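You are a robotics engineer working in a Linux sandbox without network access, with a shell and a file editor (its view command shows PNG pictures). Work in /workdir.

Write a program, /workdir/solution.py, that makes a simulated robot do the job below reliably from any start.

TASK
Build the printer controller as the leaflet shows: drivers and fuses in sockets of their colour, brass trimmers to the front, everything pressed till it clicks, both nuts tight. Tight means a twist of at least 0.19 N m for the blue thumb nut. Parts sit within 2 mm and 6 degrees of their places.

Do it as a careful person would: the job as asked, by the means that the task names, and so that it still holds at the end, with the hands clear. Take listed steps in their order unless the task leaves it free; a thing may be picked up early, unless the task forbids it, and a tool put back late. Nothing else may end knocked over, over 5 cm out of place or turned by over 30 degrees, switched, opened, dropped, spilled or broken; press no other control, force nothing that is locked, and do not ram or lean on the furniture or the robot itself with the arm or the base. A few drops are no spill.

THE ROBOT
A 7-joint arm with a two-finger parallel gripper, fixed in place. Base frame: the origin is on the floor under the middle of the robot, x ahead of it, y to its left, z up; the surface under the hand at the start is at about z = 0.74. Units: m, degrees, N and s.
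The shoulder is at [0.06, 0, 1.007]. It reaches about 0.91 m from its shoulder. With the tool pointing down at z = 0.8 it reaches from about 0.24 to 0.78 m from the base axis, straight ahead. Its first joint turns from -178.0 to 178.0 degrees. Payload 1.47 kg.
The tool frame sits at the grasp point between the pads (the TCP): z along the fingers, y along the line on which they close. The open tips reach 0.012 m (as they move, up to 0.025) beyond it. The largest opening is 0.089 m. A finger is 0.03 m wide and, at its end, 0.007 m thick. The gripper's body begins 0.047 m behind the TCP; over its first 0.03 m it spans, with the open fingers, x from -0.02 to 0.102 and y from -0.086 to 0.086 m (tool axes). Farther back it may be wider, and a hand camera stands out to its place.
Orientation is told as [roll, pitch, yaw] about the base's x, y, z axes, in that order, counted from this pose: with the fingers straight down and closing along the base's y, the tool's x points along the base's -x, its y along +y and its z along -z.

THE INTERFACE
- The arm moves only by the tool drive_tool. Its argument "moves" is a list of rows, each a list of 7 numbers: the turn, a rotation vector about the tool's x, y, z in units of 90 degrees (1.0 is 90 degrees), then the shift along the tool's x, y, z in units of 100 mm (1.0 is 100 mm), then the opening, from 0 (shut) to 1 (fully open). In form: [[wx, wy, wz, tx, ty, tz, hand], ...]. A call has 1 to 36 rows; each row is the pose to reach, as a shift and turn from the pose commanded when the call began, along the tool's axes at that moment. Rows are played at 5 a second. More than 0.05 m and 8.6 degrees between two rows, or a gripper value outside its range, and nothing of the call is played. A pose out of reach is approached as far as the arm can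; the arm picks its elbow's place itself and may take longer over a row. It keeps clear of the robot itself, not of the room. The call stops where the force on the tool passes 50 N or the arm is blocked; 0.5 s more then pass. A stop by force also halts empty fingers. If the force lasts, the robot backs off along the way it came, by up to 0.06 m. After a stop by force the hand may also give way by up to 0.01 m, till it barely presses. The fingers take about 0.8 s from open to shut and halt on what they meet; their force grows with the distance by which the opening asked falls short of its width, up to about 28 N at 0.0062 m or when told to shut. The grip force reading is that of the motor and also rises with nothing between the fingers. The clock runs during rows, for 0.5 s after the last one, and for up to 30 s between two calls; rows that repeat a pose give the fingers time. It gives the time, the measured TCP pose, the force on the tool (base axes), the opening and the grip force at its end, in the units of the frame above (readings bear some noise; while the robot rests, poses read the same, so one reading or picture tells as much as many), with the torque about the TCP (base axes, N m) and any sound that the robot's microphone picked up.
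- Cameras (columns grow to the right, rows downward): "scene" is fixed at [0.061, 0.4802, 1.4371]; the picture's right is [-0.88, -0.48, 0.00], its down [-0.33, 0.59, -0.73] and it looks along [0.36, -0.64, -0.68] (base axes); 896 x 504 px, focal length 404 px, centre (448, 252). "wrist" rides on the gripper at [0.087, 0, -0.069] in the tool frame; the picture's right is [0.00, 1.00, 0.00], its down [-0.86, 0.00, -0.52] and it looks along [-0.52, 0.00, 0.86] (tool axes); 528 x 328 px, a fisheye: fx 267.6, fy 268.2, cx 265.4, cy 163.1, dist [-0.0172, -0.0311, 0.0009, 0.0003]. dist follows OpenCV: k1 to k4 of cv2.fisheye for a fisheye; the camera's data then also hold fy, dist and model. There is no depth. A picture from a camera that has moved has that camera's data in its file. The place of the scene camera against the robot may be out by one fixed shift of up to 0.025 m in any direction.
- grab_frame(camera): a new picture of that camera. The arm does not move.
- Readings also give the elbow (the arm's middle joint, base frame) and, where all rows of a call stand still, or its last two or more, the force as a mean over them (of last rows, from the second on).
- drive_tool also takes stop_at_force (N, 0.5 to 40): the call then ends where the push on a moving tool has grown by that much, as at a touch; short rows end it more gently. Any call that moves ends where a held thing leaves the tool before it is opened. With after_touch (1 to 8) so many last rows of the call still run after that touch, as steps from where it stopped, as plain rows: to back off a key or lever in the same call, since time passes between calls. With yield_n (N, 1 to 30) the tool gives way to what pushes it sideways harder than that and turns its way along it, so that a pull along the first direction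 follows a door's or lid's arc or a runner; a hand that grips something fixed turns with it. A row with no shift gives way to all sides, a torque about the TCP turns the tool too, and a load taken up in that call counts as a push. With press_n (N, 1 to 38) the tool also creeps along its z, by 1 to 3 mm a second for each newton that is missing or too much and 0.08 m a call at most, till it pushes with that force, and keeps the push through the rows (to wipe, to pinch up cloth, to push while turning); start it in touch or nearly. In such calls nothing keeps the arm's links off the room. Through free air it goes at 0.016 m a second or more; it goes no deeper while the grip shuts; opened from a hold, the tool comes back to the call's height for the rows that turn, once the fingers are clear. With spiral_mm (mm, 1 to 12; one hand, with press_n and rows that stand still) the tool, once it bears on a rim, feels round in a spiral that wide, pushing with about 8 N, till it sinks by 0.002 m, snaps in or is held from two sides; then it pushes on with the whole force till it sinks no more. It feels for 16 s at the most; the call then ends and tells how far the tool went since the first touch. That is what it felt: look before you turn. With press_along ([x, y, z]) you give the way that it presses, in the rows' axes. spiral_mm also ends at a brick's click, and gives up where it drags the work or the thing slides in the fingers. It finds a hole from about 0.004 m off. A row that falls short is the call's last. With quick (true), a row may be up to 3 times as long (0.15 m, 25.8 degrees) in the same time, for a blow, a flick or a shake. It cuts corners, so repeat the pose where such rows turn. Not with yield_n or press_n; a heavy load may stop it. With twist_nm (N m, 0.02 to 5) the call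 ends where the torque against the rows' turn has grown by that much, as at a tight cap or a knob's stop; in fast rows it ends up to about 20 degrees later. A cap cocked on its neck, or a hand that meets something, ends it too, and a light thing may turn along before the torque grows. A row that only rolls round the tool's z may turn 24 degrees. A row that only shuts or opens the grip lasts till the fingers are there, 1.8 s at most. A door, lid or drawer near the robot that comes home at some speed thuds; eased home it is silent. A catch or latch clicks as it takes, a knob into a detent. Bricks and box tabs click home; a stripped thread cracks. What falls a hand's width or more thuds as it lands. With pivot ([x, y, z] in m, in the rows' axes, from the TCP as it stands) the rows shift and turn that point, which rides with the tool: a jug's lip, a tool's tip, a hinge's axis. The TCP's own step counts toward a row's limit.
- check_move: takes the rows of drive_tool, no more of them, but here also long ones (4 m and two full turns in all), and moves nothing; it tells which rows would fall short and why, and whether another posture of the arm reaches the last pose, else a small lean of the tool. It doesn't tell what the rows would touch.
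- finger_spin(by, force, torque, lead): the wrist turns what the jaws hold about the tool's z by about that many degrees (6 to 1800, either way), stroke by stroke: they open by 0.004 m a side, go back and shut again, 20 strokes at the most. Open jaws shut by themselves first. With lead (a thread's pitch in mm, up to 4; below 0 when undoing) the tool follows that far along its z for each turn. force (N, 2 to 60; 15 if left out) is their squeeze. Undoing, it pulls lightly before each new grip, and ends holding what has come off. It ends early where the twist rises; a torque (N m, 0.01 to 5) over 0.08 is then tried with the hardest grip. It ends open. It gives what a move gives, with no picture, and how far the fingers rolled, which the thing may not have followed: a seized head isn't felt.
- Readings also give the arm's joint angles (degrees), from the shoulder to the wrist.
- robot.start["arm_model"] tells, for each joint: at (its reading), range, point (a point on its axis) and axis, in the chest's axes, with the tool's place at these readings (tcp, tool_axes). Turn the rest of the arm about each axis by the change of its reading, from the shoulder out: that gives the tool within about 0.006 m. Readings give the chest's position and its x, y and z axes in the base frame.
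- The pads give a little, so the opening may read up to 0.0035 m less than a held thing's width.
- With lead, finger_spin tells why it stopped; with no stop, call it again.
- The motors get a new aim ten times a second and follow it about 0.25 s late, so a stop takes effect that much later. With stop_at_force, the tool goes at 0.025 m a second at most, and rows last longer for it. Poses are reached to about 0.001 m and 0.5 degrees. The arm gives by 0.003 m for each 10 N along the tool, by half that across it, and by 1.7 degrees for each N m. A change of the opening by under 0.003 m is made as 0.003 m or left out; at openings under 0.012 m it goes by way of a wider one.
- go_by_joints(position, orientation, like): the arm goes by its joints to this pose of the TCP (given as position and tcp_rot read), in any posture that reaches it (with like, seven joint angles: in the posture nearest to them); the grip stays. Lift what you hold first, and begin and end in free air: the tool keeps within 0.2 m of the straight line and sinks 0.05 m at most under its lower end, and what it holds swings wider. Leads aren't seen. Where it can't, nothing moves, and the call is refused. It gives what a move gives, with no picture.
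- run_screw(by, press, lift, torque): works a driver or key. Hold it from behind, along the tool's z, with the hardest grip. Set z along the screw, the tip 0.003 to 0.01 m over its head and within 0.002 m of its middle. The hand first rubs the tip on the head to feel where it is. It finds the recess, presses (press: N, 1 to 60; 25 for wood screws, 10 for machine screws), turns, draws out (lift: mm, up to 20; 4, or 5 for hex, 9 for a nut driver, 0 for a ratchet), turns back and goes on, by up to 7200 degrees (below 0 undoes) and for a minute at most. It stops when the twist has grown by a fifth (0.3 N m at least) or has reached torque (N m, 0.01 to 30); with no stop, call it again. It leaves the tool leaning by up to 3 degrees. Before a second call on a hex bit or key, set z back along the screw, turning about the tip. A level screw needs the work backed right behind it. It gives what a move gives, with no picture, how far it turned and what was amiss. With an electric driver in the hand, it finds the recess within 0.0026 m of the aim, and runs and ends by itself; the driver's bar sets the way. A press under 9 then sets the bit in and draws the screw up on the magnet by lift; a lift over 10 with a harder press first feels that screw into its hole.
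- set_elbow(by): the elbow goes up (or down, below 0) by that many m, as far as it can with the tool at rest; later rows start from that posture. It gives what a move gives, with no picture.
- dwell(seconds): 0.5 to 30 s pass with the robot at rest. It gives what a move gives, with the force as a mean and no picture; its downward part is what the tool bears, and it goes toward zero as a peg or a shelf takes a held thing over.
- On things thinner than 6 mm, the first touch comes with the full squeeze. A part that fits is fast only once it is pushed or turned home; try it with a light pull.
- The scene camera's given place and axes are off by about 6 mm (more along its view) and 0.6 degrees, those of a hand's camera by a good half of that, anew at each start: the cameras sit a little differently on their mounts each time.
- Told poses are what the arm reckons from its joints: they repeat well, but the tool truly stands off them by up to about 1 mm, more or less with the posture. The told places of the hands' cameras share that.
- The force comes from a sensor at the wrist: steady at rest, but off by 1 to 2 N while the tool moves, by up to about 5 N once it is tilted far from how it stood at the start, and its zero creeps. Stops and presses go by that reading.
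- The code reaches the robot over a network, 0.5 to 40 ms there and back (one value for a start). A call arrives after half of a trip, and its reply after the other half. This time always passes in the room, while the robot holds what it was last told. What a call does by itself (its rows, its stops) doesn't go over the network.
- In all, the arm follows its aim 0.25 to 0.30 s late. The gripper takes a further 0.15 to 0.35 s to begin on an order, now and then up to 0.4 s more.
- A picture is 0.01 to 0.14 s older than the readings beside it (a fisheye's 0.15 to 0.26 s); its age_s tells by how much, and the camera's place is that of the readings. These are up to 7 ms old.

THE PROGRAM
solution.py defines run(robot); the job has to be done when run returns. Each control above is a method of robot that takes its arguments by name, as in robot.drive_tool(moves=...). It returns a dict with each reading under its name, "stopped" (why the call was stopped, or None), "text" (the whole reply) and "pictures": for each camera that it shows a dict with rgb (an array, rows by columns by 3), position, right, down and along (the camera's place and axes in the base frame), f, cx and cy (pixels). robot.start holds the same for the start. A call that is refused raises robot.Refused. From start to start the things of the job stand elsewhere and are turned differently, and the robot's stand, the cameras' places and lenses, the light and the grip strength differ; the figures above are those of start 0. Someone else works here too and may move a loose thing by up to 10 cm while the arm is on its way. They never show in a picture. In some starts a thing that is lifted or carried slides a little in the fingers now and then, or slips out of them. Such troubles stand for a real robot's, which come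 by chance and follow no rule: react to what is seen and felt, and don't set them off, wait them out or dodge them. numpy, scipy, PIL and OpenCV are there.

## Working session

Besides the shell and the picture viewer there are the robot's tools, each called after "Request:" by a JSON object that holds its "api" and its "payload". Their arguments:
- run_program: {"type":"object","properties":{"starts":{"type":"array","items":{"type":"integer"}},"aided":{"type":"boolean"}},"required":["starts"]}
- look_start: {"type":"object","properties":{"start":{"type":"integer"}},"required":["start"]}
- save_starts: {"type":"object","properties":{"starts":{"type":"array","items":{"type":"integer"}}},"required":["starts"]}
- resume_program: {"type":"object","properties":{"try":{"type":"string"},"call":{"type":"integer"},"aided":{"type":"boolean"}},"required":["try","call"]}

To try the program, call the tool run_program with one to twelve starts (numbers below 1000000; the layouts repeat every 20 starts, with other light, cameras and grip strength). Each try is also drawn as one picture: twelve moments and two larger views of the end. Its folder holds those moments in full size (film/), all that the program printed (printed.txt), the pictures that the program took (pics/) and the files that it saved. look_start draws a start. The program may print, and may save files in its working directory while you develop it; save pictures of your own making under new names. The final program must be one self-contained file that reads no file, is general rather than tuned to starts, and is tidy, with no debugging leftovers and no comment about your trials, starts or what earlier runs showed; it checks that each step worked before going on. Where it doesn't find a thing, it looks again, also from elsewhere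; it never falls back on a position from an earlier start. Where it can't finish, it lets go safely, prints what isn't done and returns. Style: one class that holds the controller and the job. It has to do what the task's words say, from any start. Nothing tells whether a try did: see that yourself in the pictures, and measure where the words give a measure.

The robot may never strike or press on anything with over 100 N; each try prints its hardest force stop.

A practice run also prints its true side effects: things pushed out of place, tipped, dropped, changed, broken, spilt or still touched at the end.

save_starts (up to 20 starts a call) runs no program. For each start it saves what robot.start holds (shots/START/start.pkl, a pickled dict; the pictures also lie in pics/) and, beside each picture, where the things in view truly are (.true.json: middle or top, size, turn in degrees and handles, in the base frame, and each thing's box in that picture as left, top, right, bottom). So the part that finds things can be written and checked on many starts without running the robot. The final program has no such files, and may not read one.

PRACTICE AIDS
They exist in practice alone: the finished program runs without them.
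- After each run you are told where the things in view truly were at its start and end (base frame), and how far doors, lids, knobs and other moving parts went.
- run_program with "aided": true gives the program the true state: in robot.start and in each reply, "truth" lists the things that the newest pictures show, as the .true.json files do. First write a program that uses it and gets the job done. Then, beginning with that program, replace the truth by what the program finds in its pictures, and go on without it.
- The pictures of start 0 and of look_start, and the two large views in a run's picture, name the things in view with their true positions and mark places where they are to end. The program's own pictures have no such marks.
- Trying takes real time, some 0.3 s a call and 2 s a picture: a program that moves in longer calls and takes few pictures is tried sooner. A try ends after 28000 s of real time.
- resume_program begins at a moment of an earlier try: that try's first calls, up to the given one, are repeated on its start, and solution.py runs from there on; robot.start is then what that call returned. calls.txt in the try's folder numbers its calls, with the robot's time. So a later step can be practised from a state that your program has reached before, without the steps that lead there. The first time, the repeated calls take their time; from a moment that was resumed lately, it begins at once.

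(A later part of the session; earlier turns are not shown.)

```bash
cd /workdir && cat src/a_geom.py src/c_parts.py
```

```text
import contextlib
import functools
import itertools
from types import SimpleNamespace as Record

import cv2
import numpy as np
from scipy.ndimage import gaussian_filter, maximum_filter1d
from scipy.optimize import least_squares
from scipy.spatial.transform import Rotation

MM = 1e-3
X, Y, Z = np.eye(3)


# ---------------------------------------------------------------- poses (4 x 4, metres)

def pose(at=(0, 0, 0), rot=np.eye(3)):
    T = np.eye(4)
    T[:3, :3], T[:3, 3] = rot, at
    return T


def shift(*by):
    return pose(np.ravel(by))


def turn(axis, degrees):
    return pose(rot=Rotation.from_rotvec(np.multiply(axis, degrees), degrees=True).as_matrix())


DOWN = turn(X, 180)


def inv(T):
    return pose(-T[:3, :3].T @ T[:3, 3], T[:3, :3].T)


def apply(T, points):
    return np.asarray(points) @ T[:3, :3].T + T[:3, 3]


def nudge(T, twist):
    """T shifted along the outer axes and turned about its own origin."""
    return pose(T[:3, 3] + twist[:3], Rotation.from_rotvec(twist[3:]).as_matrix() @ T[:3, :3])


def twist_between(A, B):
    """The twist that nudges A into B."""
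    return np.r_[B[:3, 3] - A[:3, 3], Rotation.from_matrix(B[:3, :3] @ A[:3, :3].T).as_rotvec()]


def apart(A, B):
    """Distance (m) and angle (degrees) between two poses."""
    twist = twist_between(A, B)
    return np.linalg.norm(twist[:3]), np.degrees(np.linalg.norm(twist[3:]))


def heading(vector):
    return np.degrees(np.arctan2(vector[1], vector[0]))


def level(T, z):
    """T set level at a height."""
    return shift(*T[:2, 3], z) @ turn(Z, heading(T[:3, 0]))


def wrap(degrees):
    return (degrees + 180) % 360 - 180


def unit(vector):
    return vector / np.linalg.norm(vector, axis=-1, keepdims=True)


# ---------------------------------------------------------------- views (a fisheye, or with no lens a pinhole)

def project(view, points):
    """Pixels of points in the base frame."""
    p = apply(inv(view.camera), points)
    r = np.hypot(p[..., 0], p[..., 1]) + 1e-12
    angle = np.minimum(np.arctan2(r, p[..., 2]), 1.5)
    bent = np.tan(angle) if view.lens is None else angle * np.polyval(view.lens, angle ** 2)
    return view.centre + view.focal * p[..., :2] * (bent / r)[..., None]


def rays(view, pixels):
    """Unit directions in the base frame through pixels."""
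    p = (np.asarray(pixels, float) - view.centre) / view.focal
    bent = np.hypot(p[..., 0], p[..., 1]) + 1e-12
    angle = np.arctan(bent)
    for _ in range(0 if view.lens is None else 6):
        angle = np.minimum(bent / np.polyval(view.lens, angle ** 2), 1.5)
    local = np.concatenate([p * (np.sin(angle) / bent)[..., None], np.cos(angle)[..., None]], -1)
    return local @ view.camera[:3, :3].T


def on_level(view, pixels, z):
    """Where the rays through pixels meet the level z."""
    ray, eye = rays(view, pixels), view.camera[:3, 3]
    return eye + ray * ((z - eye[2]) / np.minimum(ray[..., 2], -0.05))[..., None]


def sample(view, image, points, outside=0):
    """What an image of this view shows at a grid of points."""
    uv = project(view, points).astype(np.float32)
    return cv2.remap(image, uv[..., 0], uv[..., 1], cv2.INTER_LINEAR, borderValue=(outside,) * 3)


def pixel_grid(size):
    return np.dstack(np.meshgrid(np.arange(size[0]), np.arange(size[1])))


def plan_view(view, middle, half, step):
    """The view as a camera in its place, looking straight down, would show a square round middle."""
    eye, n = view.camera[:3, 3], int(2 * half / step)
    plan = Record(camera=shift(eye) @ DOWN, focal=(eye[2] - middle[2]) / step, lens=None, size=(n, n), step=step,
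                  centre=(n - 1) / 2 + (eye - middle)[:2] * (1, -1) / step)
    points = on_level(plan, pixel_grid(plan.size), middle[2])
    coarser = step * view.focal[0] / np.linalg.norm(eye - middle)
    plan.rgb = sample(view, blur(view.rgb, 0.4 * coarser), points)
    plan.hidden = sample(view, view.hidden.astype(np.float32), points, outside=1) > 0
    plan.softness = np.hypot(view.softness / coarser, 0.4)
    return plan


# ---------------------------------------------------------------- the kit (mm; x right, y back, z up from the foot)

SIDES = (-1, 1)
DRIVER_COLOURS = ("red", "green", "purple", "white", "blue")
DRIVER_X = (-68.2, -34.1, 0, 34.1, 68.2)
BACK_ROW, FRONT_ROW = 14.5, -17.8
FUSE_X = {"red": -37.5, "yellow": 37.5}
HEADER_X = (-74.5, 74.5)
STUD_X = (-108.6, 108.6)
SLOT_Y = 22
STAND, HOLDER_PLATE = 12 * MM, 4 * MM
NUT_PITCH, NUT_TWIST = 1.4, 0.25


def base_solids():
    solids = [block("slate", 205.2, 57.2, (0, 4.1))]
    for s in SIDES:
        solids += [block("slate", (s * 102.6, s * 114.8), 57.2, (0, 43)),
                   block("slate", (s * 114.8, s * 136.6), 24, (0, 4)),
                   rod("steel", (s * 127.4, 0), 8.7, (4, 5.8)),
                   rod("steel", (s * 108.6, 0), 4.8, (43, 58)),
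                   rod("slate", (s * 92, 18), 4.5, (10, 16))]
    return solids + [rod("slate", (x, s * 18), 9.5, (4.1, 10)) for x in (-92, 0, 92) for s in SIDES]


def socket_solids(paint, x, y, crosswise=False):
    def bar(paint, offset, width, length, z):
        if crosswise:
            return block(paint, about(x, length), about(y + offset, width), z)
        return block(paint, about(x + offset, width), about(y, length), z)

    return ([bar(paint, 0, 7.6, 22.85, (1.6, 7.3))] + [bar(paint, s * 6.35, 5.1, 22.85, (1.6, 9.9)) for s in SIDES]
            + [bar("dark " + paint, s * 6.35, 2.4, 20.5, mark(9.9)) for s in SIDES])


def board_solids():
    solids = [block("navy", 200, 58, (0, 1.6))] + [rod("black", (s * 91.6, 18), 4.4, mark(1.6)) for s in SIDES]
    for paint, x in zip(DRIVER_COLOURS, DRIVER_X):
        solids += socket_solids(paint, x, BACK_ROW)
    for x in (-51.2, -17.1, 17.1, 51.2):
        solids += [block("black", about(x, 5.6), about(19, 5.6), (1.6, 2.9)), rod("steel", (x, 8.1), 5.2, (1.6, 6))]
    for paint, x in FUSE_X.items():
        solids += [block(paint, about(x, 21.3), about(FRONT_ROW, 7.1), (1.6, 8.7)),
                   block("dark " + paint, about(x, 18.4), about(FRONT_ROW, 2.8), mark(8.7))]
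    for x in HEADER_X:
        solids += frame("pine", (x, FRONT_ROW), (22.5, 11.4), 1.3, (1.6, 9.6))
    return solids + socket_solids("black", 0, FRONT_ROW, crosswise=True)


def cover_solids():
    solids = [block("white", 230, 58.2, (0, 3.9)), rod("teal", (0, 0), 31.8, mark(3.9))]
    solids += frame("white", (0, 0), (47.2, 47.2), 2.4, (3.9, 7.5))
    for s in SIDES:
        solids.append(rod("steel", (s * 108.5, 0), 7.2, mark(3.9)))
        solids += [block("black", about(s * (39 + 8 * i), 1.8), 36.2, mark(3.9)) for i in range(6)]
    return solids


def module_solids(paint):
    solids = [block(paint, 15.2, 20.3, (8.6, 10.1))]
    for s in SIDES:
        solids.append(block("black", about(s * 6.35, 2.5), 20.3, (6, 8.6)))
        for y in (np.arange(8) - 3.5) * 2.54:
            solids += [block("brass", about(s * 6.35, 0.7), about(y, 0.7), (0, 6)),
                       block("brass", about(s * 6.35, 1.2), about(y, 1.2), mark(10.1))]
    return solids


def driver_solids(paint):
    return module_solids(paint) + [block("black", 9, about(2, 9), (10.1, 11.1)),
                                   rod("brass", (0, -7.8), 4.3, (10.1, 11.7))]


def radio_solids():
    return module_solids("black") + [block("steel", 9.8, 13.7, (10.1, 12.8))]


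def sink_solids():
    return ([block("metal", 13, 13, (0, 2.4)), block("dark metal", 13, 13, mark(2.4))]
            + [block("metal", about(i * 2.975, 1.1), 13, (2.42, 11.6)) for i in range(-2, 3)])


def fuse_solids(paint):
    return ([block(paint, 18.8, 5, (7, 19))] + [block("steel", about(s * 4.6, 5.2), 0.8, (0, 7)) for s in SIDES]
            + [block("dark " + paint, about(s * 1.3, 1.8), 3, mark(19)) for s in SIDES])


def terminal_solids():
    solids = [block("green", 21, 11, (8, 21)), block("green", 18, 7, (0, 8))]
    for x in (np.arange(4) - 1.5) * 5.05:
        solids += [rod("steel", (15, x), 3.1, span, axis=1) for span in ((-5.52, -5.5), mark(5.5))]
        solids.append(block("black", about(x, 3), 3.8, mark(21)))
    return solids


def fan_solids():
    corners = [(18, -20), (20, -18), (20, 18), (18, 20), (-18, 20), (-20, 18), (-20, -18), (-18, -20)]
    return ([prism("black", corners, 0, 10), rod("dark black", (0, 0), 36, mark(10)),
             rod("blue", (0, 0), 16.4, mark(10.03))]
            + [rod("slate", (x * 15.6, y * 15.6), 4.4, mark(10)) for x in SIDES for y in SIDES])


def nut_solids():
    return [rod("blue", (0, 0), 24.5, (0, 12)), rod("brass", (0, 0), 9.4, mark(12)),
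            rod("black", (0, 0), 6.3, mark(12.03))]


def holder_solids():
    solids = [block("ivory", 31.2, 71.8, (0, 4))]
    for s in SIDES:
        solids += [block("ivory", 22, about(s * SLOT_Y, 7.5), (4, 12)),
                   block("dark ivory", 17, about(s * SLOT_Y, 3), mark(12))]
    return solids


class Part(Record):
    __eq__, __hash__ = object.__eq__, object.__hash__


def kind(name, solids, period, tips, entry, rests=(Z,), falls=(-Z, X, Y), shank=16.3, stand=0):
    """A kind of part. It looks the same after a turn by period. rests are the axes that may point up as it lies
    ready, falls those that may after a mishap. The fingertips reach down to the height tips on it, or to shank
    when it is taken lying. It meets its place at entry over its seat. Upright, it waits at the height stand."""
    model = build(solids)
    low, high = model.points.min(0), model.points.max(0)

    def lying(ups):
        return [(shift(0, 0, stand * MM), period) if up is Z else (resting(model, up), period if up[2] == -1 else 360)
                for up in ups]

    return Part(name=name, model=model, paint=solids[0].paint, size=high - low, middle=(low + high) / 2,
                radius=np.linalg.norm(high - low) / 2, period=period, rests=lying(rests), falls=lying(falls),
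                tips=tips * MM, entry=entry * MM, shank=shank * MM, stand=stand * MM, large=high[0] - low[0] > 0.1)


BASE = build(base_solids())
HOLDER = kind("fuse holder", holder_solids(), 180, 0, 0)
BOARD = kind("board", board_solids(), 360, 2.2, 5, stand=12)
COVER = kind("cover", cover_solids(), 180, -4, 15, stand=12)
DRIVERS = [kind(paint + " driver", driver_solids(paint), 360, 5.6, 6, falls=(-Z, X, -X, Y, -Y)) for paint in DRIVER_COLOURS]
SINK = kind("heat sink", sink_solids(), 180, 3, 2)
FUSES = [kind(paint + " fuse", fuse_solids(paint), 180, 10, 5, (Z, Y), (Y + 0.4 * Z, Y - 0.4 * Z, -Z, X), 12.5, 5)
         for paint in FUSE_X]
RADIO = kind("radio module", radio_solids(), 180, 5.6, 6)
TERMINAL = kind("terminal block", terminal_solids(), 180, 11, 7, (Z, Y), (-Z, X))
FAN = kind("fan", fan_solids(), 90, 5, 4)
NUT = kind("thumb nut", nut_solids(), 30, 3, 7)
SMALL_PARTS = [*DRIVERS, SINK, *FUSES, RADIO, TERMINAL, FAN, NUT]


def leaflet():
    """The steps in their order: a part and its seat on the base."""
    def on_board(x, y, z):
        return shift(x * MM, y * MM, (11 + z) * MM)

    return [(BOARD, on_board(0, 0, 0)),
            *((driver, on_board(x, BACK_ROW, 4.2)) for driver, x in zip(DRIVERS, DRIVER_X)),
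            *((SINK, on_board(x, BACK_ROW + 2, 15.4)) for x in DRIVER_X),
            *((fuse, on_board(x, FRONT_ROW, 4.2)) for fuse, x in zip(FUSES, FUSE_X.values())),
            (RADIO, on_board(0, FRONT_ROW, 4.2) @ turn(Z, 90)),
            *((TERMINAL, on_board(x, FRONT_ROW, 2.6)) for x in HEADER_X),
            (COVER, shift(0, 0, 43.8 * MM)),
            (FAN, shift(0, 0, 48 * MM)),
            *((NUT, shift(x * MM, 0, 48 * MM)) for x in STUD_X)]
```

```bash
cd /workdir && cat src/d_arm.py src/z_dev.py x3.py x1.py nt lg mk.sh
```

```text
# ---------------------------------------------------------------- the hand

SHOULDER, SHOULDER_HEIGHT = np.array([0.06, 0, 0]), 1.007
FULL_GAP = 89 * MM
TRAVEL = 0.15


def hand_pose(at, side, tilt=0):
    """The fingers pointing down at a place, the camera toward the heading side, then swung up by tilt."""
    return shift(at) @ turn(Z, side) @ DOWN @ turn(Y, tilt)


def tip_reach(gap):
    """How far the fingertips stand out beyond the TCP."""
    return np.interp(gap / MM, (0, 13, 22, 40, 58, 67, 89), (24.8, 25.3, 25.3, 24.2, 21.7, 19.5, 12.6)) * MM


def opening_for(gap):
    return float(np.interp(gap / MM, (0, 12.9, 22.1, 36, 70.9, 88.8), (0, 0.15, 0.25, 0.4, 0.8, 1)))


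def hand_boxes(gap):
    """Boxes (low and high corner, tool frame) round the fingers, their linkage, the body, camera and wrist."""
    g, tip = gap / 2 / MM, tip_reach(gap) / MM
    finger = [((-15, g, tip - 19), (15, g + 7.5, tip)), ((-15, g, tip - 45), (15, g + 12.5, tip - 17)),
              ((-17, g, tip - 58), (17, g + 20, tip - 42)), ((-19, g, -55), (19, g + 38, tip - 52))]
    boxes = [np.sort(np.array(box) * (1, s, 1), axis=0) for box in finger for s in SIDES]
    return np.array(boxes + [((-26, -62, -77), (26, 62, -44)), ((-52, -55, -150), (52, 55, -77)),
                             ((20, -26, -100), (108, 26, -44)), ((-48, -48, -340), (48, 48, -150))]) * MM


@functools.lru_cache
def hand_points(gap):
    """Points that fill the hand's boxes, and the volume (cubic mm) that each stands for."""
    points, volumes = [], []
    for low, high in hand_boxes(gap):
        counts = np.clip(np.round((high - low) / (3 * MM)), 2, 8).astype(int)
        points += itertools.product(*map(np.linspace, low, high, counts))
        volumes += [np.prod((high - low) / MM / counts)] * np.prod(counts)
    return np.array(points), np.array(volumes)


@functools.lru_cache
def fingers_closing(width, play):
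    """Points of the hand as it closes on something from so many mm wider."""
    return np.concatenate([hand_points(gap)[0] for gap in (width - 2 * MM, width + play * MM)])


def corners_of(low, high):
    return np.array(list(itertools.product(*zip(low, high))))


def bearing(point):
    return heading(point - SHOULDER)


def to_stance(T, roll_near=0):
    """A pose as bearing, reach, height, roll of the wrist and lean: blending these keeps off the wrist's stop."""
    at, across = T[:3, 3], np.cross(-Z, T[:3, 2])
    lean = across / (np.linalg.norm(across) + 1e-12) * np.degrees(np.arctan2(np.linalg.norm(across), -T[2, 2]))
    roll = heading((turn(-lean, 1) @ T)[:3, 0]) - bearing(at)
    lean = apply(turn(Z, -bearing(at)), lean)
    return np.r_[bearing(at), np.hypot(*(at - SHOULDER)[:2]), at[2], roll_near + wrap(roll - roll_near), lean[:2]]


def from_stance(stance):
    angle, reach, height, roll, *lean = stance
    return shift(SHOULDER) @ turn(Z, angle) @ shift(reach, 0, height) @ turn((*lean, 0), 1) @ hand_pose((0, 0, 0), roll)


def roll_of(T):
    return abs(to_stance(T)[3])


def overstretch(T):
    """How far the wrist would be beyond the arm's comfortable reach."""
    x, y, z = apply(inv(T), SHOULDER + SHOULDER_HEIGHT * Z)
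    return max(np.hypot(np.hypot(x, y) - 0.076, z + 0.247) - 0.63, 0)


def way_round(start, end, base):
    """Points by way of which a load is carried past the assembly rather than over it."""
    corners = [[apply(base, (x, y, 0)) for y in (-0.065, 0.065)] for x in (-0.16, 0.16)]
    ways = [[]] + [way for pair in corners for way in (pair, pair[::-1], pair[:1], pair[1:])]

    def cost(way):
        points = apply(inv(base), [start, *way, end])[:, :2]
        over = np.all(np.abs(np.linspace(points[:-1], points[1:], 40)) < (0.13, 0.045), axis=2).mean(0)
        return np.linalg.norm(np.diff(points, axis=0), axis=1) @ (1 + 12 * over)

    return min(ways, key=cost)


def blend_stances(start, end, via):
    """Stances from one to another that pass over the points via."""
    points = np.array([from_stance(start)[:3, 3], *via, from_stance(end)[:3, 3]])
    run = np.r_[0, np.cumsum(np.linalg.norm(np.diff(points[:, :2], axis=0), axis=1) + 1e-6)]
    count = 2 + int(min(max(run[-1] / 0.04, np.max(np.abs(end - start) / (6, 0.04, 0.04, 20, 20, 20))), 28))
    shares = np.union1d(np.linspace(0, 1, count), run / run[-1])
    stances = start + np.outer(shares, end - start)
    for column, values in enumerate(np.array([to_stance(shift(point) @ DOWN)[:2] for point in points]).T):
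        stances[:, column] = np.interp(shares, run / run[-1], values)
    return stances


def subdivide(poses, metres, degrees):
    """The poses after the first, with enough between them that no step is longer than given."""
    steps = []
    for A, B in zip(poses, poses[1:]):
        length, angle = apart(A, B)
        n = int(max(length / metres, angle / degrees)) + 1
        steps += [nudge(A, twist_between(A, B) * k / n) for k in range(1, n + 1)]
    return steps


class Trouble(Exception):
    """A step that did not work out."""


def hidden_by_hand(view, margin):
    """The pixels that show the fingers or the lens's dark corners."""
    mask = np.uint8(np.linalg.norm(pixel_grid(view.size) - view.centre, axis=2) > view.focal[0] * 0.97)
    for box in hand_boxes(view.gap)[:8]:
        outline = cv2.convexHull(np.round(project(view, apply(view.tool, corners_of(*box)))).astype(np.int32))
        cv2.fillConvexPoly(mask, outline, 1)
    return grow(mask, margin)


# ---------------------------------------------------------------- ways to take hold

SLANT = 60


def upright(T):
    return T[2, 2] > 0.85


def footing(part, T):
    """The level frame under the middle of a part, along its most level edges, and the part's size in it."""
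    F = turn(Z, heading(T[:3, np.argmin(np.abs(T[2, :3]))]))
    points = apply(inv(F) @ T, part.model.points)
    low, high = points.min(0), points.max(0)
    return F @ shift(*(low + high)[:2] / 2, low[2]), high - low


def laid_flat(part, T, supports):
    """T made exact, if it is nearly a pose in which the part rests flat at one of these heights; else None."""
    up = T[:3, :3] @ np.round(T[2, :3])
    flat = nudge(T @ shift(part.middle), np.r_[0, 0, 0, np.cross(up, Z)]) @ shift(-part.middle)
    sink = min(footing(part, flat)[0][2, 3] - np.array(supports), key=abs)
    return shift(0, 0, -sink) @ flat if np.abs(T[2, :3]).max() > 0.994 and abs(sink) < 6 * MM else None


def bite(flank, tip):
    """The share of a flank, given by its corners in the tool's frame, that a pad bears on."""
    x, _, z = np.linspace(*np.linspace(flank[:2], flank[2:], 6).transpose(1, 0, 2), 6).T
    return np.clip(np.minimum(tip - z, 15 * MM - np.abs(x)) / (1.5 * MM), 0, 1).mean()


def grip_frames(part, T, any_way):
    """Frames in the part's middle with y along a way to close on it, and how far (degrees) that is off its edges."""
    up = np.argmax(np.abs(T[2, :3]))
    F = T @ pose(part.middle, np.roll(np.eye(3), -up - 1, axis=1) * np.sign([T[2, up], 1, T[2, up]]))
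    if not any_way:
        return [(F @ turn(Z, side), 0) for side in range(0, 360, min(90, part.period))]
    frames = [F] if F[2, 2] > 0.999 else [F, level(F, F[2, 3])]
    return [(S @ turn(Z, side), abs((side + 45) % 90 - 45)) for S in frames for side in range(0, 360, 15)]


def same_grip(a, b):
    """Whether the fingertips come down on the same places."""
    tips = [apply(grip.tool, (0, 0, 25 * MM)) for grip in (a, b)]
    return np.linalg.norm(np.subtract(*tips)) < 5 * MM and abs(a.tool[:3, 1] @ b.tool[:3, 1]) > 0.98 and abs(a.gap - b.gap) < MM


def top_grips(part, T, floor, any_way):
    """Grips from above, raised where floor (the height of what is under points) is in the hand's way.
    Only the plain ones, centred and straight, leave room to fit the part."""
    for F, skew in grip_frames(part, T, any_way):
        points = apply(inv(F) @ T, part.model.points)
        foot = points[:, 2].min()
        if part is BOARD:
            points = points[points[:, 2] > foot + part.tips]
        left, right = points[:, 1].min(), points[:, 1].max()
        width, tip = right - left, tip_reach(right - left)
        flanks = [np.clip(points[np.abs(points[:, 1] - y) < MM], -15 * MM, 15 * MM) for y in (left, right)]
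        stagger = max(flank[:, 0].min() for flank in flanks) - min(flank[:, 0].max() for flank in flanks)
        flanks = [apply(F, corners_of(flank.min(0), flank.max(0))[[0, 1, 4, 5]]) for flank in flanks]
        leans = (0,) if part.large else (0, -12, 12, -24, 24, 36, 48)
        for offset, lean, play in itertools.product((0, -4, 4, -8, 8, -12, 12), leans, (10, 5) * int(width < 70 * MM)):
            tool = F @ hand_pose((offset * MM, (left + right) / 2, foot + part.tips * upright(T)), 0, lean) @ shift(0, 0, -tip)
            hand = apply(tool, fingers_closing(round(width, 3), play))
            raised = max(np.max(floor(hand) - hand[:, 2]) + 0.8 * MM, 0)
            tool = shift(0, 0, raised) @ tool
            share = min(bite(apply(inv(tool), flank), tip) for flank in flanks)
            cost = max(200 / (share + 0.01) ** 2 - 500, 0) + 10 * skew + 50 * max(stagger, 0) / MM
            yield Record(tool=tool, width=width, gap=width + play * MM, slanted=False, share=share, skew=skew, stagger=stagger, square=not any_way,
                         plain=part.large or not any_way and lean == 0 and raised < 2 * MM and abs(offset) < 5,
                         cost=cost + 8 * abs(offset) + 6 * abs(lean) + 15 * (10 - play))


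def slanted_grips(part, T):
    """Grips on a lying part from which a quarter turn of the hand brings its top up, or nearer to that."""
    F, size = footing(part, T)
    for side in range(0, 360, 90):
        ahead = F @ turn(Z, side)
        length, width = size[:2] if side % 180 == 0 else size[1::-1]
        if ahead[:3, 0] @ T[:3, 2] < -0.9 or T[2, 2] < -0.9:
            corner = (length / 2 - min(part.shank, length + 1.5 * MM), 0, 0.6 * MM)
            tool = ahead @ hand_pose(corner, 0, SLANT) @ shift(15 * MM, 0, -tip_reach(width))
            yield Record(tool=tool, width=width, gap=width + 10 * MM, slanted=True, plain=False, square=True,
                         cost=20 * length / MM * (T[2, 2] < -0.9))


def shoves(part, T, floor):
    """Ways to push a part along with the shut fingertips, as low as floor lets them pass."""
    points, middle = apply(T, part.model.points), apply(T, part.middle)
    foot, top = points[:, 2].min(), points[:, 2].max()
    for angle, (side, lead, offset), length in itertools.product(
            range(0, 360, 15), ((90, 7, 0), (90, 7, -10), (90, 7, 10), (0, 15, 0)), (0.025, 0.045)):
        ahead, across = turn(Z, angle)[:3, :2].T
        behind = np.max((middle - points) @ ahead) + (lead + 2) * MM
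        start = np.r_[middle[:2], foot + tip_reach(0)] - behind * ahead + offset * MM * across
        way = np.outer(np.linspace(0, length, 12), ahead)[:, None]
        hand = apply(hand_pose(start, angle + side), hand_points(0)[0]) + way
        raised = max(np.max(floor(hand) - hand[..., 2]), 0) + MM
        blocked = np.mean(floor(points + way) > np.maximum(points[:, 2], foot + 2 * MM))
        if top - foot - raised > 2.5 * MM:
            for flip in (0, 180):
                yield Record(tool=hand_pose(start + raised * Z, angle + side + flip), by=length * ahead,
                             cost=2e4 * blocked + 500 * raised / (top - foot) + 15 * abs(offset) + 10 * lead)


def sits_in(part, T, seat):
    """Whether a part at T has entered its seat."""
    points = apply(T, part.model.points)
    return any(np.all(np.abs(points - apply(seat @ turn(Z, yaw), part.model.points)) < np.array([1.6, 1.6, 3]) * MM)
               for yaw in range(0, 360, part.period))


import pickle, time, sys, traceback
np.set_printoptions(precision=1, suppress=True, linewidth=200)
SHOTS = []
_look = ControllerBuilder.look
def _logged_look(self):
    v = _look(self)
    v.joints = self.joints
    f = sys._getframe(1); names = []
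    while f and len(names) < 5:
        if f.f_code.co_name[0] != '<': names.append(f.f_code.co_name)
        f = f.f_back
    v.name = '<'.join(names); v.number = len(SHOTS); v.step = len(self.fitted)
    v.truth = getattr(self.robot, 'truth', None)
    if self.held:
        v.hold, v.part = self.held.pose, self.held.part.name
        c = apply(self.tool @ self.held.pose, self.held.part.middle)
        near = [t for t in v.truth or [] if isinstance(t, dict) and 'centre' in t and v.part.split()[0] in t['name'] and v.part.split()[-1] in t['name']]
        if near:
            t = min(near, key=lambda t: np.linalg.norm(c - t['centre'])); ax = turn(Z, heading(self.tool[:3, 1]) - 90)[:3, :3]
            log('truth in hand', ax.T @ (t['centre'] - c) / MM, 'tilt', t.get('tilt'), 'yaw', round(wrap(t['yaw'] - heading((self.tool @ self.held.pose)[:3, 0]))))
    SHOTS.append(packed(v))
    return v
ControllerBuilder.look = _logged_look
def packed(v):
    d = dict(vars(v)); d['rgb'] = np.uint8(np.round(v.rgb * 255)); d.pop('hidden'); d.pop('bare', 0); d.pop('pale', 0); return d
def unpacked(d):
    v = Record(**d); v.rgb = v.rgb.astype(np.float32) / 255; v.hidden = hidden_by_hand(v, 2); return v
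_stray = ControllerBuilder.find_stray
def _logged_stray(self, part):
    r = _stray(self, part)
    near = sorted(truly(self, part), key=lambda t: np.linalg.norm(t[0] - self.base[:3, 3] / MM))
    log('  truth stray', [(apply(inv(self.base), np.array(t[0]) * MM) / MM, round(wrap(t[1] - heading(self.base[:3, 0]))), t[2]) for t in near if abs(apply(inv(self.base), np.array(t[0]) * MM)[1]) < 0.08], 'found', r is not None and apply(inv(self.base) @ r, part.middle) / MM)
    return r
ControllerBuilder.find_stray = _logged_stray
def truly(b, part):
    return [(np.round(np.array(t['centre']) * 1000).tolist(), t['yaw'], t['tilt']) for t in getattr(b.robot, 'truth', None) or [] if part.name.split()[0] in t['name'] and part.name.split()[-1] in t['name']]
_inspect = ControllerBuilder.inspect
def _logged_inspect(self, part, T):
    r = _inspect(self, part, T)
    c = apply(T if r is None else r, part.middle) / MM; near = sorted(truly(self, part), key=lambda t: np.linalg.norm(t[0] - c))[:1]
    if near and (r is None or not upright(r) or np.linalg.norm(near[0][0] - c) > 2.5): log('  truth', 'NOT FOUND' * (r is None), near[0][0] - c, *near[0][1:])
    return r
ControllerBuilder.inspect = _logged_inspect
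def show(T):
    return np.round(np.r_[T[:3, 3] * 1000, Rotation.from_matrix(T[:3, :3]).as_euler('xyz', degrees=True)], 1).tolist()

LOG = open('log.txt', 'w')
_KEEP = ('stops so far', 'mean force','clock','position','tcp_rot','ft_force','torque','finger_gap','grasp_force','joint angles','elbow','chest position','chest axes',"joints allow a turn about the tool's z of")
def log(*a):
    print('#', *[str(x).replace('np.float64', '').replace('array', '') for x in a], file=LOG, flush=True)
LIMIT = [3500]
class Spy:
    def __init__(self, robot, n=0):
        self.r, self.start, self.n, self.Refused, self.spent = robot, robot.start, n, robot.Refused, 0
    def __getattr__(self, name):
        def call(**kw):
            self.n += 1
            if self.n > LIMIT[0]: raise KeyboardInterrupt('call limit')
            f = sys._getframe(1); who = []
            while f and len(who) < 4:
                if f.f_code.co_name not in ('play', 'move', '<genexpr>', '<listcomp>', '<lambda>', 'run', '_logged_look'): who.append(f.f_code.co_name)
                f = f.f_back
            t = time.time(); o = getattr(self.r, name)(**kw); self.spent += time.time() - t
            if 'truth' in o: self.truth = o['truth']
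            o['text'] = o['text'].split('truth:')[0]
            extra = [l.replace('the force on the tool changed by as much as was asked; the commanded pose now lies on the', 'TOUCH').split(" row's line")[0][:420] for l in o['text'].split('\n') if l.split(':')[0] not in _KEEP]
            opts = {k: v for k, v in kw.items() if k not in ('moves', 'press_along')}
            def out(*a): print(self.n, *a, file=LOG, flush=True)
            if name == 'check_move':
                if 'every row' not in o['text']: out('check', '<'.join(who[1:3]), o['text'][18:130])
            elif name == 'grab_frame': out('picture', len(SHOTS), '<'.join(who[1:]))
            elif name != 'dwell' or extra:
                out('<'.join(who[:2]), name if name != 'drive_tool' else len(kw['moves']), *opts.values(), *np.round(np.array(o['position']) * 1000, 1), o['tcp_rot'], 'F', o['ft_force'], 'g', round(o['finger_gap'] * 1000, 1), 'q7', int(o['joint angles'][6]), *extra)
            return o
        return call
ALL = {p.name: p for p in [BOARD, COVER, *SMALL_PARTS]}
def checkpoint(b, tag):
    b.rest()
    d = {k: v for k, v in vars(b).items() if k not in ('robot', 'views', 'fitted', 'held', 'portraits')}
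    if b.portraits is not getattr(checkpoint, 'lastp', None):
        checkpoint.lastp, checkpoint.pfile = b.portraits, f'portraits_{tag}.pkl'
        pickle.dump([packed(v) for v in b.portraits], open(checkpoint.pfile, 'wb'))
    d['portrait_file'], d['masks'] = checkpoint.pfile, [np.packbits(v.hidden) for v in b.portraits]
    d['bad_guesses'] = [(p.name, T) for p, T in b.bad_guesses]
    d['spots'] = [Record(**{**vars(s), 'matches': {p.name: m for p, m in s.matches.items()}}) for s in b.spots]
    d['fitted'] = [p.name for p in b.fitted]; d['n'] = b.robot.n
    d['held'] = b.held and {**vars(b.held), 'part': b.held.part.name}
    if b.views is not getattr(checkpoint, 'last', None):
        checkpoint.last, checkpoint.file = b.views, f'survey_{tag}.pkl'
        pickle.dump([packed(v) for v in b.views], open(checkpoint.file, 'wb'))
    d['survey_file'] = checkpoint.file
    for k in ('loose', 'fixed', 'holder'): d[k] = cv2.imencode('.png', np.uint16(d[k] * 1e5))[1]
    pickle.dump(d, open(f'state_{tag}.pkl', 'wb'))
    log(f'==== checkpoint {tag} call {b.robot.n} real {time.time() - T0:.0f} sim {b.robot.spent:.0f}')
def restore(robot, folder, tag):
    d = pickle.load(open(f'{folder}/state_{tag}.pkl', 'rb'))
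    b = ControllerBuilder.__new__(ControllerBuilder)
    b.robot = robot and Spy(robot, d['n'])
    b.views = [unpacked(v) for v in pickle.load(open(f'{folder}/{d.pop("survey_file")}', 'rb'))]
    b.portraits = [unpacked(v) for v in pickle.load(open(f'{folder}/{d.pop("portrait_file")}', 'rb'))] if 'masks' in d else []
    for v, m in zip(b.portraits, d.pop('masks', [])): v.hidden = np.unpackbits(m).reshape(v.hidden.shape) > 0
    b.bad_grips = []; vars(b).update(d); b.fitted = [ALL[n] for n in b.fitted]
    b.bad_guesses = [(ALL[n], T) for n, T in d.get('bad_guesses', [])]
    b.usual = table_tone(b.views, b.base)
    for s in b.spots: s.matches = {ALL[n]: m for n, m in s.matches.items()}; s.search = getattr(s, 'search', 8 * MM)
    if b.held: b.held = Record(**{**b.held, 'part': ALL[b.held['part']]})
    for k in ('loose', 'fixed', 'holder'): setattr(b, k, cv2.imdecode(d[k], -1).astype(np.float32) / 1e5 if k in d else 0 * b.loose)
    for k, v in dict(lost=False, places=[], doubted=None, untouched=b.loose > 0, bench=b.loose != 0.05).items(): vars(b).setdefault(k, v)
    b.bad_grips = []
    return b
T0 = time.time()
def dev_run(robot, resume=None, until=99, body=None, only=None, limit=3500):
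    LIMIT[0] = limit
    import warnings; warnings.simplefilter('ignore')
    try:
        if resume: b = restore(robot, '/workdir/runs/' + resume[0], resume[1])
        else:
            b = ControllerBuilder(Spy(robot)); b.prepare()
            log('base', show(b.base), 'mount', twist_between(b.told_mount, b.mount)[:3] / MM, len(b.spots), 'spots')
        if body: return body(b)
        for i, (part, seat) in list(enumerate(leaflet()))[len(b.fitted):until]:
            if only and i not in only: continue
            checkpoint(b, i)
            if not b.fit_part(part, b.base @ seat): log('FAILED', part.name); print('FAILED', part.name); return
            b.note_fitted(part, b.base @ seat)
        checkpoint(b, len(b.fitted))
    except BaseException:
        print(traceback.format_exc()[-400:] if not isinstance(sys.exc_info()[1], Trouble) else sys.exc_info()[1]); log('END', traceback.format_exc())
    finally:
        pickle.dump(SHOTS, open('views.pkl', 'wb'))
RNG = np.random.default_rng(int(time.time()))
DROP = Record(armed=0, where='table')
_play = ControllerBuilder.play
def _dropping_play(self, poses, **options):
    caller = [f.name for f in traceback.extract_stack()[-5:]]
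    if DROP.armed and self.held and 'offer' in caller and not options:
        xy = np.abs([apply(inv(self.base), T[:3, 3])[:2] for T in poses])
        over = (xy[:, 0] < 0.125) & (xy[:, 1] < (0.05 if DROP.where == 'table' else 0.035))
        ok = np.flatnonzero(~over if DROP.where == 'table' else over)
        if self.held.part.large: ok = np.arange(len(poses))
        if len(ok):
            DROP.armed -= 1
            k = int(RNG.choice(ok)); k = max(k - 1, 0)
            poses = (list(poses) + [poses[-1]] * 3)[:k + 3]
            rows = self.rows(poses)
            for r in rows[k:]: r[6] = opening_for(min(self.held.width + 9 * MM, 0.088))
            self.note(self.robot.drive_tool(moves=rows)); self.aim = self.tool
            at = apply(poses[min(k + 1, len(poses) - 1)] @ self.held.pose, self.held.part.middle)
            log('INJECTED drop', self.held.part.name, 'at', apply(inv(self.base), at) / MM)
            return _play(self, [self.aim] * 4)
    return _play(self, poses, **options)
ControllerBuilder.play = _dropping_play
def drop_run(robot, steps, where='table', only=None, resume=None, limit=3500):
    DROP.where = where
    def body(b):
        for i, (part, seat) in enumerate(leaflet()):
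            if only and i not in only: continue
            checkpoint(b, i)
            DROP.armed = list(steps).count(i)
            if b.fit_part(part, b.base @ seat): b.note_fitted(part, b.base @ seat)
            else:
                log('FAILED', part.name); print('FAILED', part.name)
                if part.large: return
                b.lost = False; b.portray()
        checkpoint(b, 20)
    dev_run(robot, body=body, limit=limit, resume=resume)
def run(robot):
    drop_run(robot, [1, 3, 5, 6, 8, 10, 11, 12, 13, 14, 15, 17, 18, 19], where='over', limit=4000)
#!/bin/bash
# nt run start [from-checkpoint] : compact notes
grep "^#" runs/$1_start$2/log.txt | grep -v "^# mend" | awk -v c="$3" 'c==""||$0~"checkpoint "c" "{on=1} on' | sed 's/^# //; s/[(),]//g; s/  */ /g; s/\[ /[/g' | awk '/^comb/{sub(/^comb \[[^ ]* /,"[");printf "%s",$0; next} {print}' | cut -c1-${4:-330}
#!/bin/bash
# lg run start from to : raw log between call numbers
awk -v a=$3 -v b=$4 '/^[0-9]/{n=$1} n>=a&&n<=b' runs/$1_start$2/log.txt | grep -v " picture " | cut -c1-${5:-230}
#!/bin/bash
# mk.sh [extra files]: solution.py = src/[a-y]_*.py + extras
cd /workdir; cat src/[a-y]_*.py "$@" > solution.py; python3 -m py_compile solution.py
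```

```bash
cd /workdir && cat src/e_find.py
```

```text
# ---------------------------------------------------------------- finding things by their looks

PAINTS = dict(red=(1.35, 0.35, 0.3), green=(0.45, 1.15, 0.62), purple=(0.78, 0.45, 1.05), white=(2, 1.95, 1.85),
              blue=(0.42, 0.66, 1.35), yellow=(1.6, 1.35, 0.3), black=(0.33, 0.33, 0.34), brass=(1.5, 1.25, 0.75),
              metal=(1.7, 1.7, 1.7), steel=(1.3, 1.3, 1.3), slate=(0.62, 0.62, 0.65), navy=(0.28, 0.42, 0.72),
              pine=(0.4, 1, 0.6), teal=(0.4, 0.8, 0.75), ivory=(1.6, 1.55, 1.42))
HUES = dict(red=-8, yellow=-80, green=-132, blue=108, purple=55)
TABLE_GREY = 0.45


def face_colours(model, T):
    """The colours to be expected of the table and of each face."""
    colours = np.full((len(model.shade), 3), TABLE_GREY, np.float32)
    upward = np.r_[1, np.maximum(model.normal @ T[2, :3], 0)]
    for (paint, _), shade in model.shades.items():
        here, dim = model.shade == shade, 0.3 if paint.endswith("metal") else 0.55
        light = (dim + (1 - dim) * upward[here, None]) * (0.4 if paint.startswith("dark") else 1)
        colours[here] *= light * PAINTS[paint.split()[-1]]
    return colours


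def tones(rgb):
    """Logarithmic colours, with hue counting for more than brightness."""
    logs = np.log(rgb + 0.05)
    return 1.7 * logs - 0.7 * logs.mean(-1, keepdims=True)


def likeness(plan, model, T, margin=4):
    """How like the model (1 is exactly) the plan looks, for each shift of T; and the shift of the first entry."""
    window = left, top, right, bottom = window_round(plan, apply(T, model.points), margin + 1)
    faces = draw(plan, model, T, window, 4)
    drawn, solid = (cv2.resize(image, (right - left, bottom - top), interpolation=cv2.INTER_AREA)
                    for image in (face_colours(model, T)[faces], np.float32(faces > 0)))
    shadow = 0.5 * blur(solid, 5 * MM / plan.step) * (1 - solid)
    mask = grow(solid > 0.5, margin).astype(np.float32)
    wanted = tones(blur(drawn * (1 - shadow[..., None]), plan.softness))
    wanted = (wanted - wanted[mask > 0].mean(0)) * mask[..., None]
    seen = tones(plan.rgb)
    seen[plan.hidden] = np.median(seen, axis=(0, 1))

    def slide(image, kernel):
        return cv2.matchTemplate(np.ascontiguousarray(image), kernel, cv2.TM_CCORR)

    spread = slide((seen ** 2).sum(2), mask) - sum(slide(seen[..., c], mask) ** 2 for c in range(3)) / mask.sum()
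    return 2 * slide(seen, wanted) / (spread + (wanted ** 2).sum()), np.array([-left, -top])


def best_matches(plan, model, poses):
    """Each of the poses, shifted to where it suits the plan best, as (likeness, pose), the best first."""
    found = []
    for T in poses:
        scores, first = likeness(plan, model, T)
        _, score, _, at = cv2.minMaxLoc(scores)
        found.append((score, shift(*(first + at) * (plan.step, -plan.step), 0) @ T))
    return sorted(found, key=lambda match: -match[0])


def find_large(view, model, T, half, turns):
    """The likeness and pose of a large flat thing in a square round T, turned from it by up to so many degrees."""
    for half, yaws in ((half, range(-turns, turns, 5)), (0.19, range(-3, 4))):
        plan = plan_view(view, T[:3, 3], half, half / 110)
        score, T = best_matches(plan, model, [T @ turn(Z, yaw) for yaw in yaws])[0]
    return score, T


def recognise_large(views, part, T):
    """The fit of the board or cover as it lies level near T."""
    return fit(views, part.model, find_large(views[0], part.model, T, 0.2, 10)[1], (5, 5, 2, 1, 1, 3), (3, 2, 1, 1))


def recognise_fallen(views, part, T):
    """The fit of the board or cover as it lies near T at any height and slope."""
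    starts = []
    for height in (-12, 0, 12, 24, 36):
        _, S = find_large(views[0], part.model, shift(0, 0, height * MM) @ T, 0.2, 15)
        for pitch, roll in itertools.product((0, -10, 10), (0, -18, 18)):
            tilted = S @ turn(Y, pitch) @ turn(X, roll)
            starts.append((sum(result.gain for view in views if (result := compare(view, part.model, tilted, 4))), tilted))
    results = [fit(views, part.model, S, (10, 10, 10, 15, 15, 5), (5, 4, 3, 2, 1, 1))
               for _, S in sorted(starts, key=lambda start: -start[0])[:5]]
    return max(filter(None, results), key=lambda result: result.score, default=None)


# ---------------------------------------------------------------- a height map of the bench

CELL = 2 * MM
BENCH_CORNER, BENCH_CELLS = np.array([-0.38, -0.32]), (440, 340)
LEVELS = np.array([2, 6, 10, 14, 19, 25, 33, 43, 55, 70, 88, 108, 130]) * MM


def table_tone(views, base):
    """The colour that prevails round the base."""
    points = bench_points(base, 0)[60:260:4, 80:330:4]
    seen = [sample(view, tones(view.rgb), points)[sample(view, np.float32(~view.hidden), points) > 0.9] for view in views]
    return np.median(np.concatenate(seen), axis=0)


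def bare_table(view, usual):
    """The pixels that show the table: large smooth patches of its colour, at least in part as bright as usual."""
    tone = blur(tones(view.rgb), 0.9)
    slope = np.sqrt(sum((np.gradient(tone, axis=axis) ** 2).mean(2) for axis in (0, 1)))
    grey = (tone - usual).mean(2)
    alike = (np.abs(tone - usual - grey[..., None]).max(2) < 0.13) & (np.abs(grey) < 0.7) & ~view.hidden
    if not alike.any():
        return alike
    smooth = alike & ~grow(slope > 0.012 + 1.5 * np.percentile(slope[alike], 35), 1)
    _, patch, stats, _ = cv2.connectedComponentsWithStats(np.uint8(smooth), connectivity=4)
    area, plain = stats[:, cv2.CC_STAT_AREA], np.bincount(patch.ravel(), ((grey < 0.3) & (grey > -0.5)).ravel())
    return grow(smooth & ((area > 1200) & (plain > 0.1 * area))[patch], 2) & ~view.hidden


def colourless(view, usual):
    """The view with everything of a strong colour left out."""
    coloured = np.ptp(blur(tones(view.rgb), 0.9) - usual, axis=2) > 0.5
    return Record(**{**vars(view), "hidden": view.hidden | coloured})


def bench_points(base, z):
    cells = BENCH_CORNER + pixel_grid(BENCH_CELLS) * CELL
    return apply(base, np.dstack([cells, np.full(cells.shape[:2], z)]))


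def height_map(views, base):
    """How high things may stand on each cell, and the cells of the bench. Space is empty where a fifth of
    the views see the table through it."""
    masks = [np.dstack([view.bare, ~view.hidden]).astype(np.float32) for view in views]
    heights = np.zeros(BENCH_CELLS[::-1], np.float32)
    for z, above in zip(LEVELS, np.r_[LEVELS[1:], 0.2]):
        points = bench_points(base, z)
        bare, seen = sum((sample(view, mask, points) > 0.5) * 1 for view, mask in zip(views, masks)).transpose(2, 0, 1)
        if z == LEVELS[0]:
            stats = cv2.connectedComponentsWithStats(np.uint8(~grow(bare <= 0.7 * seen, 3)))[2][1:]
            left, top, width, depth, _ = stats[stats[:, cv2.CC_STAT_AREA].argmax()]
            bench = np.zeros(bare.shape, bool)
            bench[max(top - 2, 0):top + depth + 2, max(left - 2, 0):left + width + 2] = True
        heights[(bare < np.maximum(seen / 5, 1)) & (seen > 0) & bench & (heights > z - 20 * MM)] = (z + above) / 2
    return heights, bench


def cells_of(points, base):
    """Row and column of the cells under points."""
    cells = np.round((apply(inv(base), points)[..., :2] - BENCH_CORNER) / CELL).astype(int)
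    return tuple(np.clip(cells[..., i], 0, BENCH_CELLS[i] - 1) for i in (1, 0))


def solid_heights(model, T, base):
    """The height map of a model."""
    heights = np.zeros(BENCH_CELLS[::-1], np.float32)
    solids = [apply(T, corners_of(*box)) for box in zip(model.low, model.high)]
    for corners in sorted(solids, key=lambda corners: corners[:, 2].max()):
        outline = cv2.convexHull(np.int32(np.c_[cells_of(corners, base)[::-1]]))
        cv2.fillConvexPoly(heights, outline, corners[:, 2].max() - base[2, 3])
    return heights


def widened(heights, by):
    return cv2.dilate(heights, cv2.getStructuringElement(cv2.MORPH_ELLIPSE, (2 * round(by / CELL) + 1,) * 2))


def spot_at(point, area=1.0, search=8 * MM):
    """A place where a small part may be: area is that of the patch round it, matches how like each part it looks."""
    return Record(at=point, area=area, search=search, matches={})


def spots_on(taken, base):
    """Points that cover the small things in a map of taken cells, each with the area of its patch."""
    taken = np.uint8(grow(~grow(~taken, 2), 2))
    _, patch, stats, _ = cv2.connectedComponentsWithStats(taken, connectivity=4)
    inside = cv2.distanceTransform(taken, cv2.DIST_L2, 5) * CELL
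    inside = blur(inside * ~grow(inside > 34 * MM, 20), 1)
    points, spots = bench_points(base, 0), []
    while inside.max() > 4 * MM:
        cell = np.unravel_index(inside.argmax(), inside.shape)
        spots.append(spot_at(points[cell], stats[patch[cell], cv2.CC_STAT_AREA] * CELL ** 2))
        inside[np.linalg.norm(points - points[cell], axis=2) < max(15 * MM, 1.3 * inside.max())] = 0
    return spots


def plan_of(view, part, middle, search):
    step = max(np.linalg.norm(view.camera[:3, 3] - middle) / view.focal[0], part.radius / 26)
    return plan_view(view, middle, search + part.radius + 16 * step, step)


def find_small(view, part, rests, spot, search, turn_step=15):
    """How like a part the view looks within some distance of a spot: (likeness, pose), the best first."""
    plan = plan_of(view, part, spot + 6 * MM * Z, search)
    return best_matches(plan, part.model, [shift(spot) @ turn(Z, yaw) @ rest for rest, period in rests
                                           for yaw in range(0, period, turn_step)])


def views_of(views, spot):
    """The views that show a spot, those from straight above first."""
    def clear(view):
        ring = spot + 15 * MM * np.array([[X, Y, -X, -Y, 0 * Z]])
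        return sample(view, np.float32(view.hidden), ring, outside=1).max() == 0

    return sorted(filter(clear, views), key=lambda view: np.linalg.norm(view.camera[:3, 3] - spot))


def likeness_at(views, part, T):
    """How like the part at this very pose the views look."""
    scores = []
    for view in views:
        field, (x, y) = likeness(plan_of(view, part, apply(T, part.middle), 0), part.model, T)
        scores.append(field[max(-y - 1, 0):2 - y, max(-x - 1, 0):2 - x].max())
    return float(np.mean(scores))


def has_its_colour(views, part, T, usual):
    """Whether the part's main paint shows where it should, judged against the table's usual tone."""
    own = [shade for (paint, _), shade in part.model.shades.items() if paint == part.paint]
    pixels = np.concatenate([view.rgb[np.isin(part.model.shade, own)[draw(view, part.model, T)] & ~view.hidden]
                             for view in views])
    if not len(pixels):
        return False
    red, green, blue = np.median(tones(pixels), axis=0) - usual
    strength, hue = np.hypot(red - green, blue - green), heading((red - green, blue - green))
    return strength > 0.3 and abs(wrap(hue - HUES[part.paint])) < 22 if part.paint in HUES else strength < 0.55


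def find_holder(views, spots):
    """The pose of the fuse holder at one of these spots, or None."""
    matches = [find_small(view.pale, HOLDER, HOLDER.rests, spot.at, 16 * MM)[0]
               for spot in spots if spot.area > 0.002 for view in views_of(views, spot.at)[:1]]
    results = [fit([view.pale for view in views_of(views, T[:3, 3])[:3]], HOLDER.model, T, (3, 3, 0.05, 0.05, 0.05, 8))
               for _, T in sorted(matches, key=lambda match: -match[0])[:8]]
    best = max(filter(None, results), key=lambda result: result.score, default=None)
    return best.pose if best and best.score > 0.5 else None


def recognise(views, part, rests, spot, search):
    """The pose of a part near a spot that suits close views best, with its fit and likeness; or None."""
    guesses = [sorted((match for view in views for match in find_small(view, part, [rest], spot, search, 10)),
                      key=lambda match: -match[0]) for rest in rests]
    best, found = max(matches[0][0] for matches in guesses), []
    for matches in guesses:
        tried = []
        for score, T in matches:
            if score > 0.65 * best and all(apart(T, S)[1] > 40 for S in tried) and len(tried) < 4:
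                tried.append(T)
                loose = (2, 2, 3, 2, 2, 6) if T[2, 2] > 0.9 else (2, 2, 3, 10, 10, 6)
                if result := fit(views, part.model, T, loose):
                    result.likeness = likeness_at(views, part, result.pose)
                    found.append(result)
    if not found:
        return None
    first = max(found, key=lambda result: result.score + result.likeness)
    rivals = [result for result in found if result.score + result.likeness > first.score + first.likeness - 0.25]
    return max(rivals, key=lambda result: result.gain / abs(first.gain) + result.likeness)


# ---------------------------------------------------------------- finding a part that has fallen on the assembly

def changed(view, earlier, z):
    """The pixels that differ from an earlier view from the same stance, other than by light or a slight shift."""
    points = on_level(view, pixel_grid(view.size), z)
    now, then = blur(tones(view.rgb), 0.6), sample(earlier, blur(tones(earlier.rgb), 0.6), points)
    light = cv2.medianBlur(np.uint8(np.clip((now - then)[::4, ::4] * 100 + 128, 0, 255)), 21)
    then += cv2.resize(light, view.size) / np.float32(100) - 1.28
    differs = np.maximum(now - cv2.dilate(then, None), cv2.erode(then, None) - now).max(2) > 0.28
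    differs &= ~view.hidden & (sample(earlier, np.float32(earlier.hidden), points, outside=1) == 0)
    solid = ~grow(~grow(differs, 2), 4)
    return ~grow(~grow(solid, 7), 5)


def stray_point(views, base, radius):
    """The middle of the likeliest lump of this radius that would fill the views' changed pixels, and how well it does."""
    steps = np.arange(-0.17, 0.17, CELL), np.arange(-0.08, 0.08, CELL), np.arange(0.003, 0.07, CELL)
    points = apply(base, np.stack(np.meshgrid(*steps, indexing="ij"), -1))
    flat = points.reshape(len(points), -1, 3)
    votes = sum(sample(view, np.float32(view.changed), flat) for view in views)
    voters = sum(sample(view, np.float32(~view.hidden), flat) for view in views)
    share = gaussian_filter((votes / np.maximum(voters, 3)).reshape(points.shape[:3]) ** 2, 0.3 * radius / CELL)
    return points.reshape(-1, 3)[share.argmax()], share.max()


def cut_out(view, usual):
    """The view with all that has not changed painted over as bare table."""
    keep = blur(np.float32(view.changed), 0.8)[..., None]
    table = np.exp((usual + 0.7 * usual.mean()) / 1.7) - 0.05
    return Record(**{**vars(view), "rgb": np.float32(view.rgb * keep + table * (1 - keep))})


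def tumbled_pose(views, cut, part, middle):
    """The pose of a part that lies anyhow round a point. cut are the views with their background painted over."""
    ups = [up for up in itertools.product((-1, 0, 1), repeat=3) if any(up) and (part.period == 360 or up[:2] >= (0, 0))]
    poses = [shift(middle) @ turn(Z, yaw) @ pose(rot=resting(part.model, unit(np.array(up)))[:3, :3]) @ shift(-part.middle)
             for up in ups for yaw in range(0, 360 if any(up[:2]) else part.period, 20)]
    plans = [plan_of(view, part, middle, 0) for view in cut]
    scores = [np.mean([likeness(plan, part.model, T)[0].max() for plan in plans]) for T in poses]
    tried, found = [], []
    for T in (poses[i] for i in np.argsort(scores)[::-1]):
        if len(tried) < 12 and all(apart(T, S)[1] > 35 for S in tried):
            tried.append(T)
            if result := fit(views, part.model, T, (3, 3, 4, 15, 15, 15), (3, 2, 1, 1)):
                result.likeness = likeness_at(cut, part, result.pose)
                found.append(result)
    return max(found, key=lambda result: result.score + result.likeness, default=None)
```

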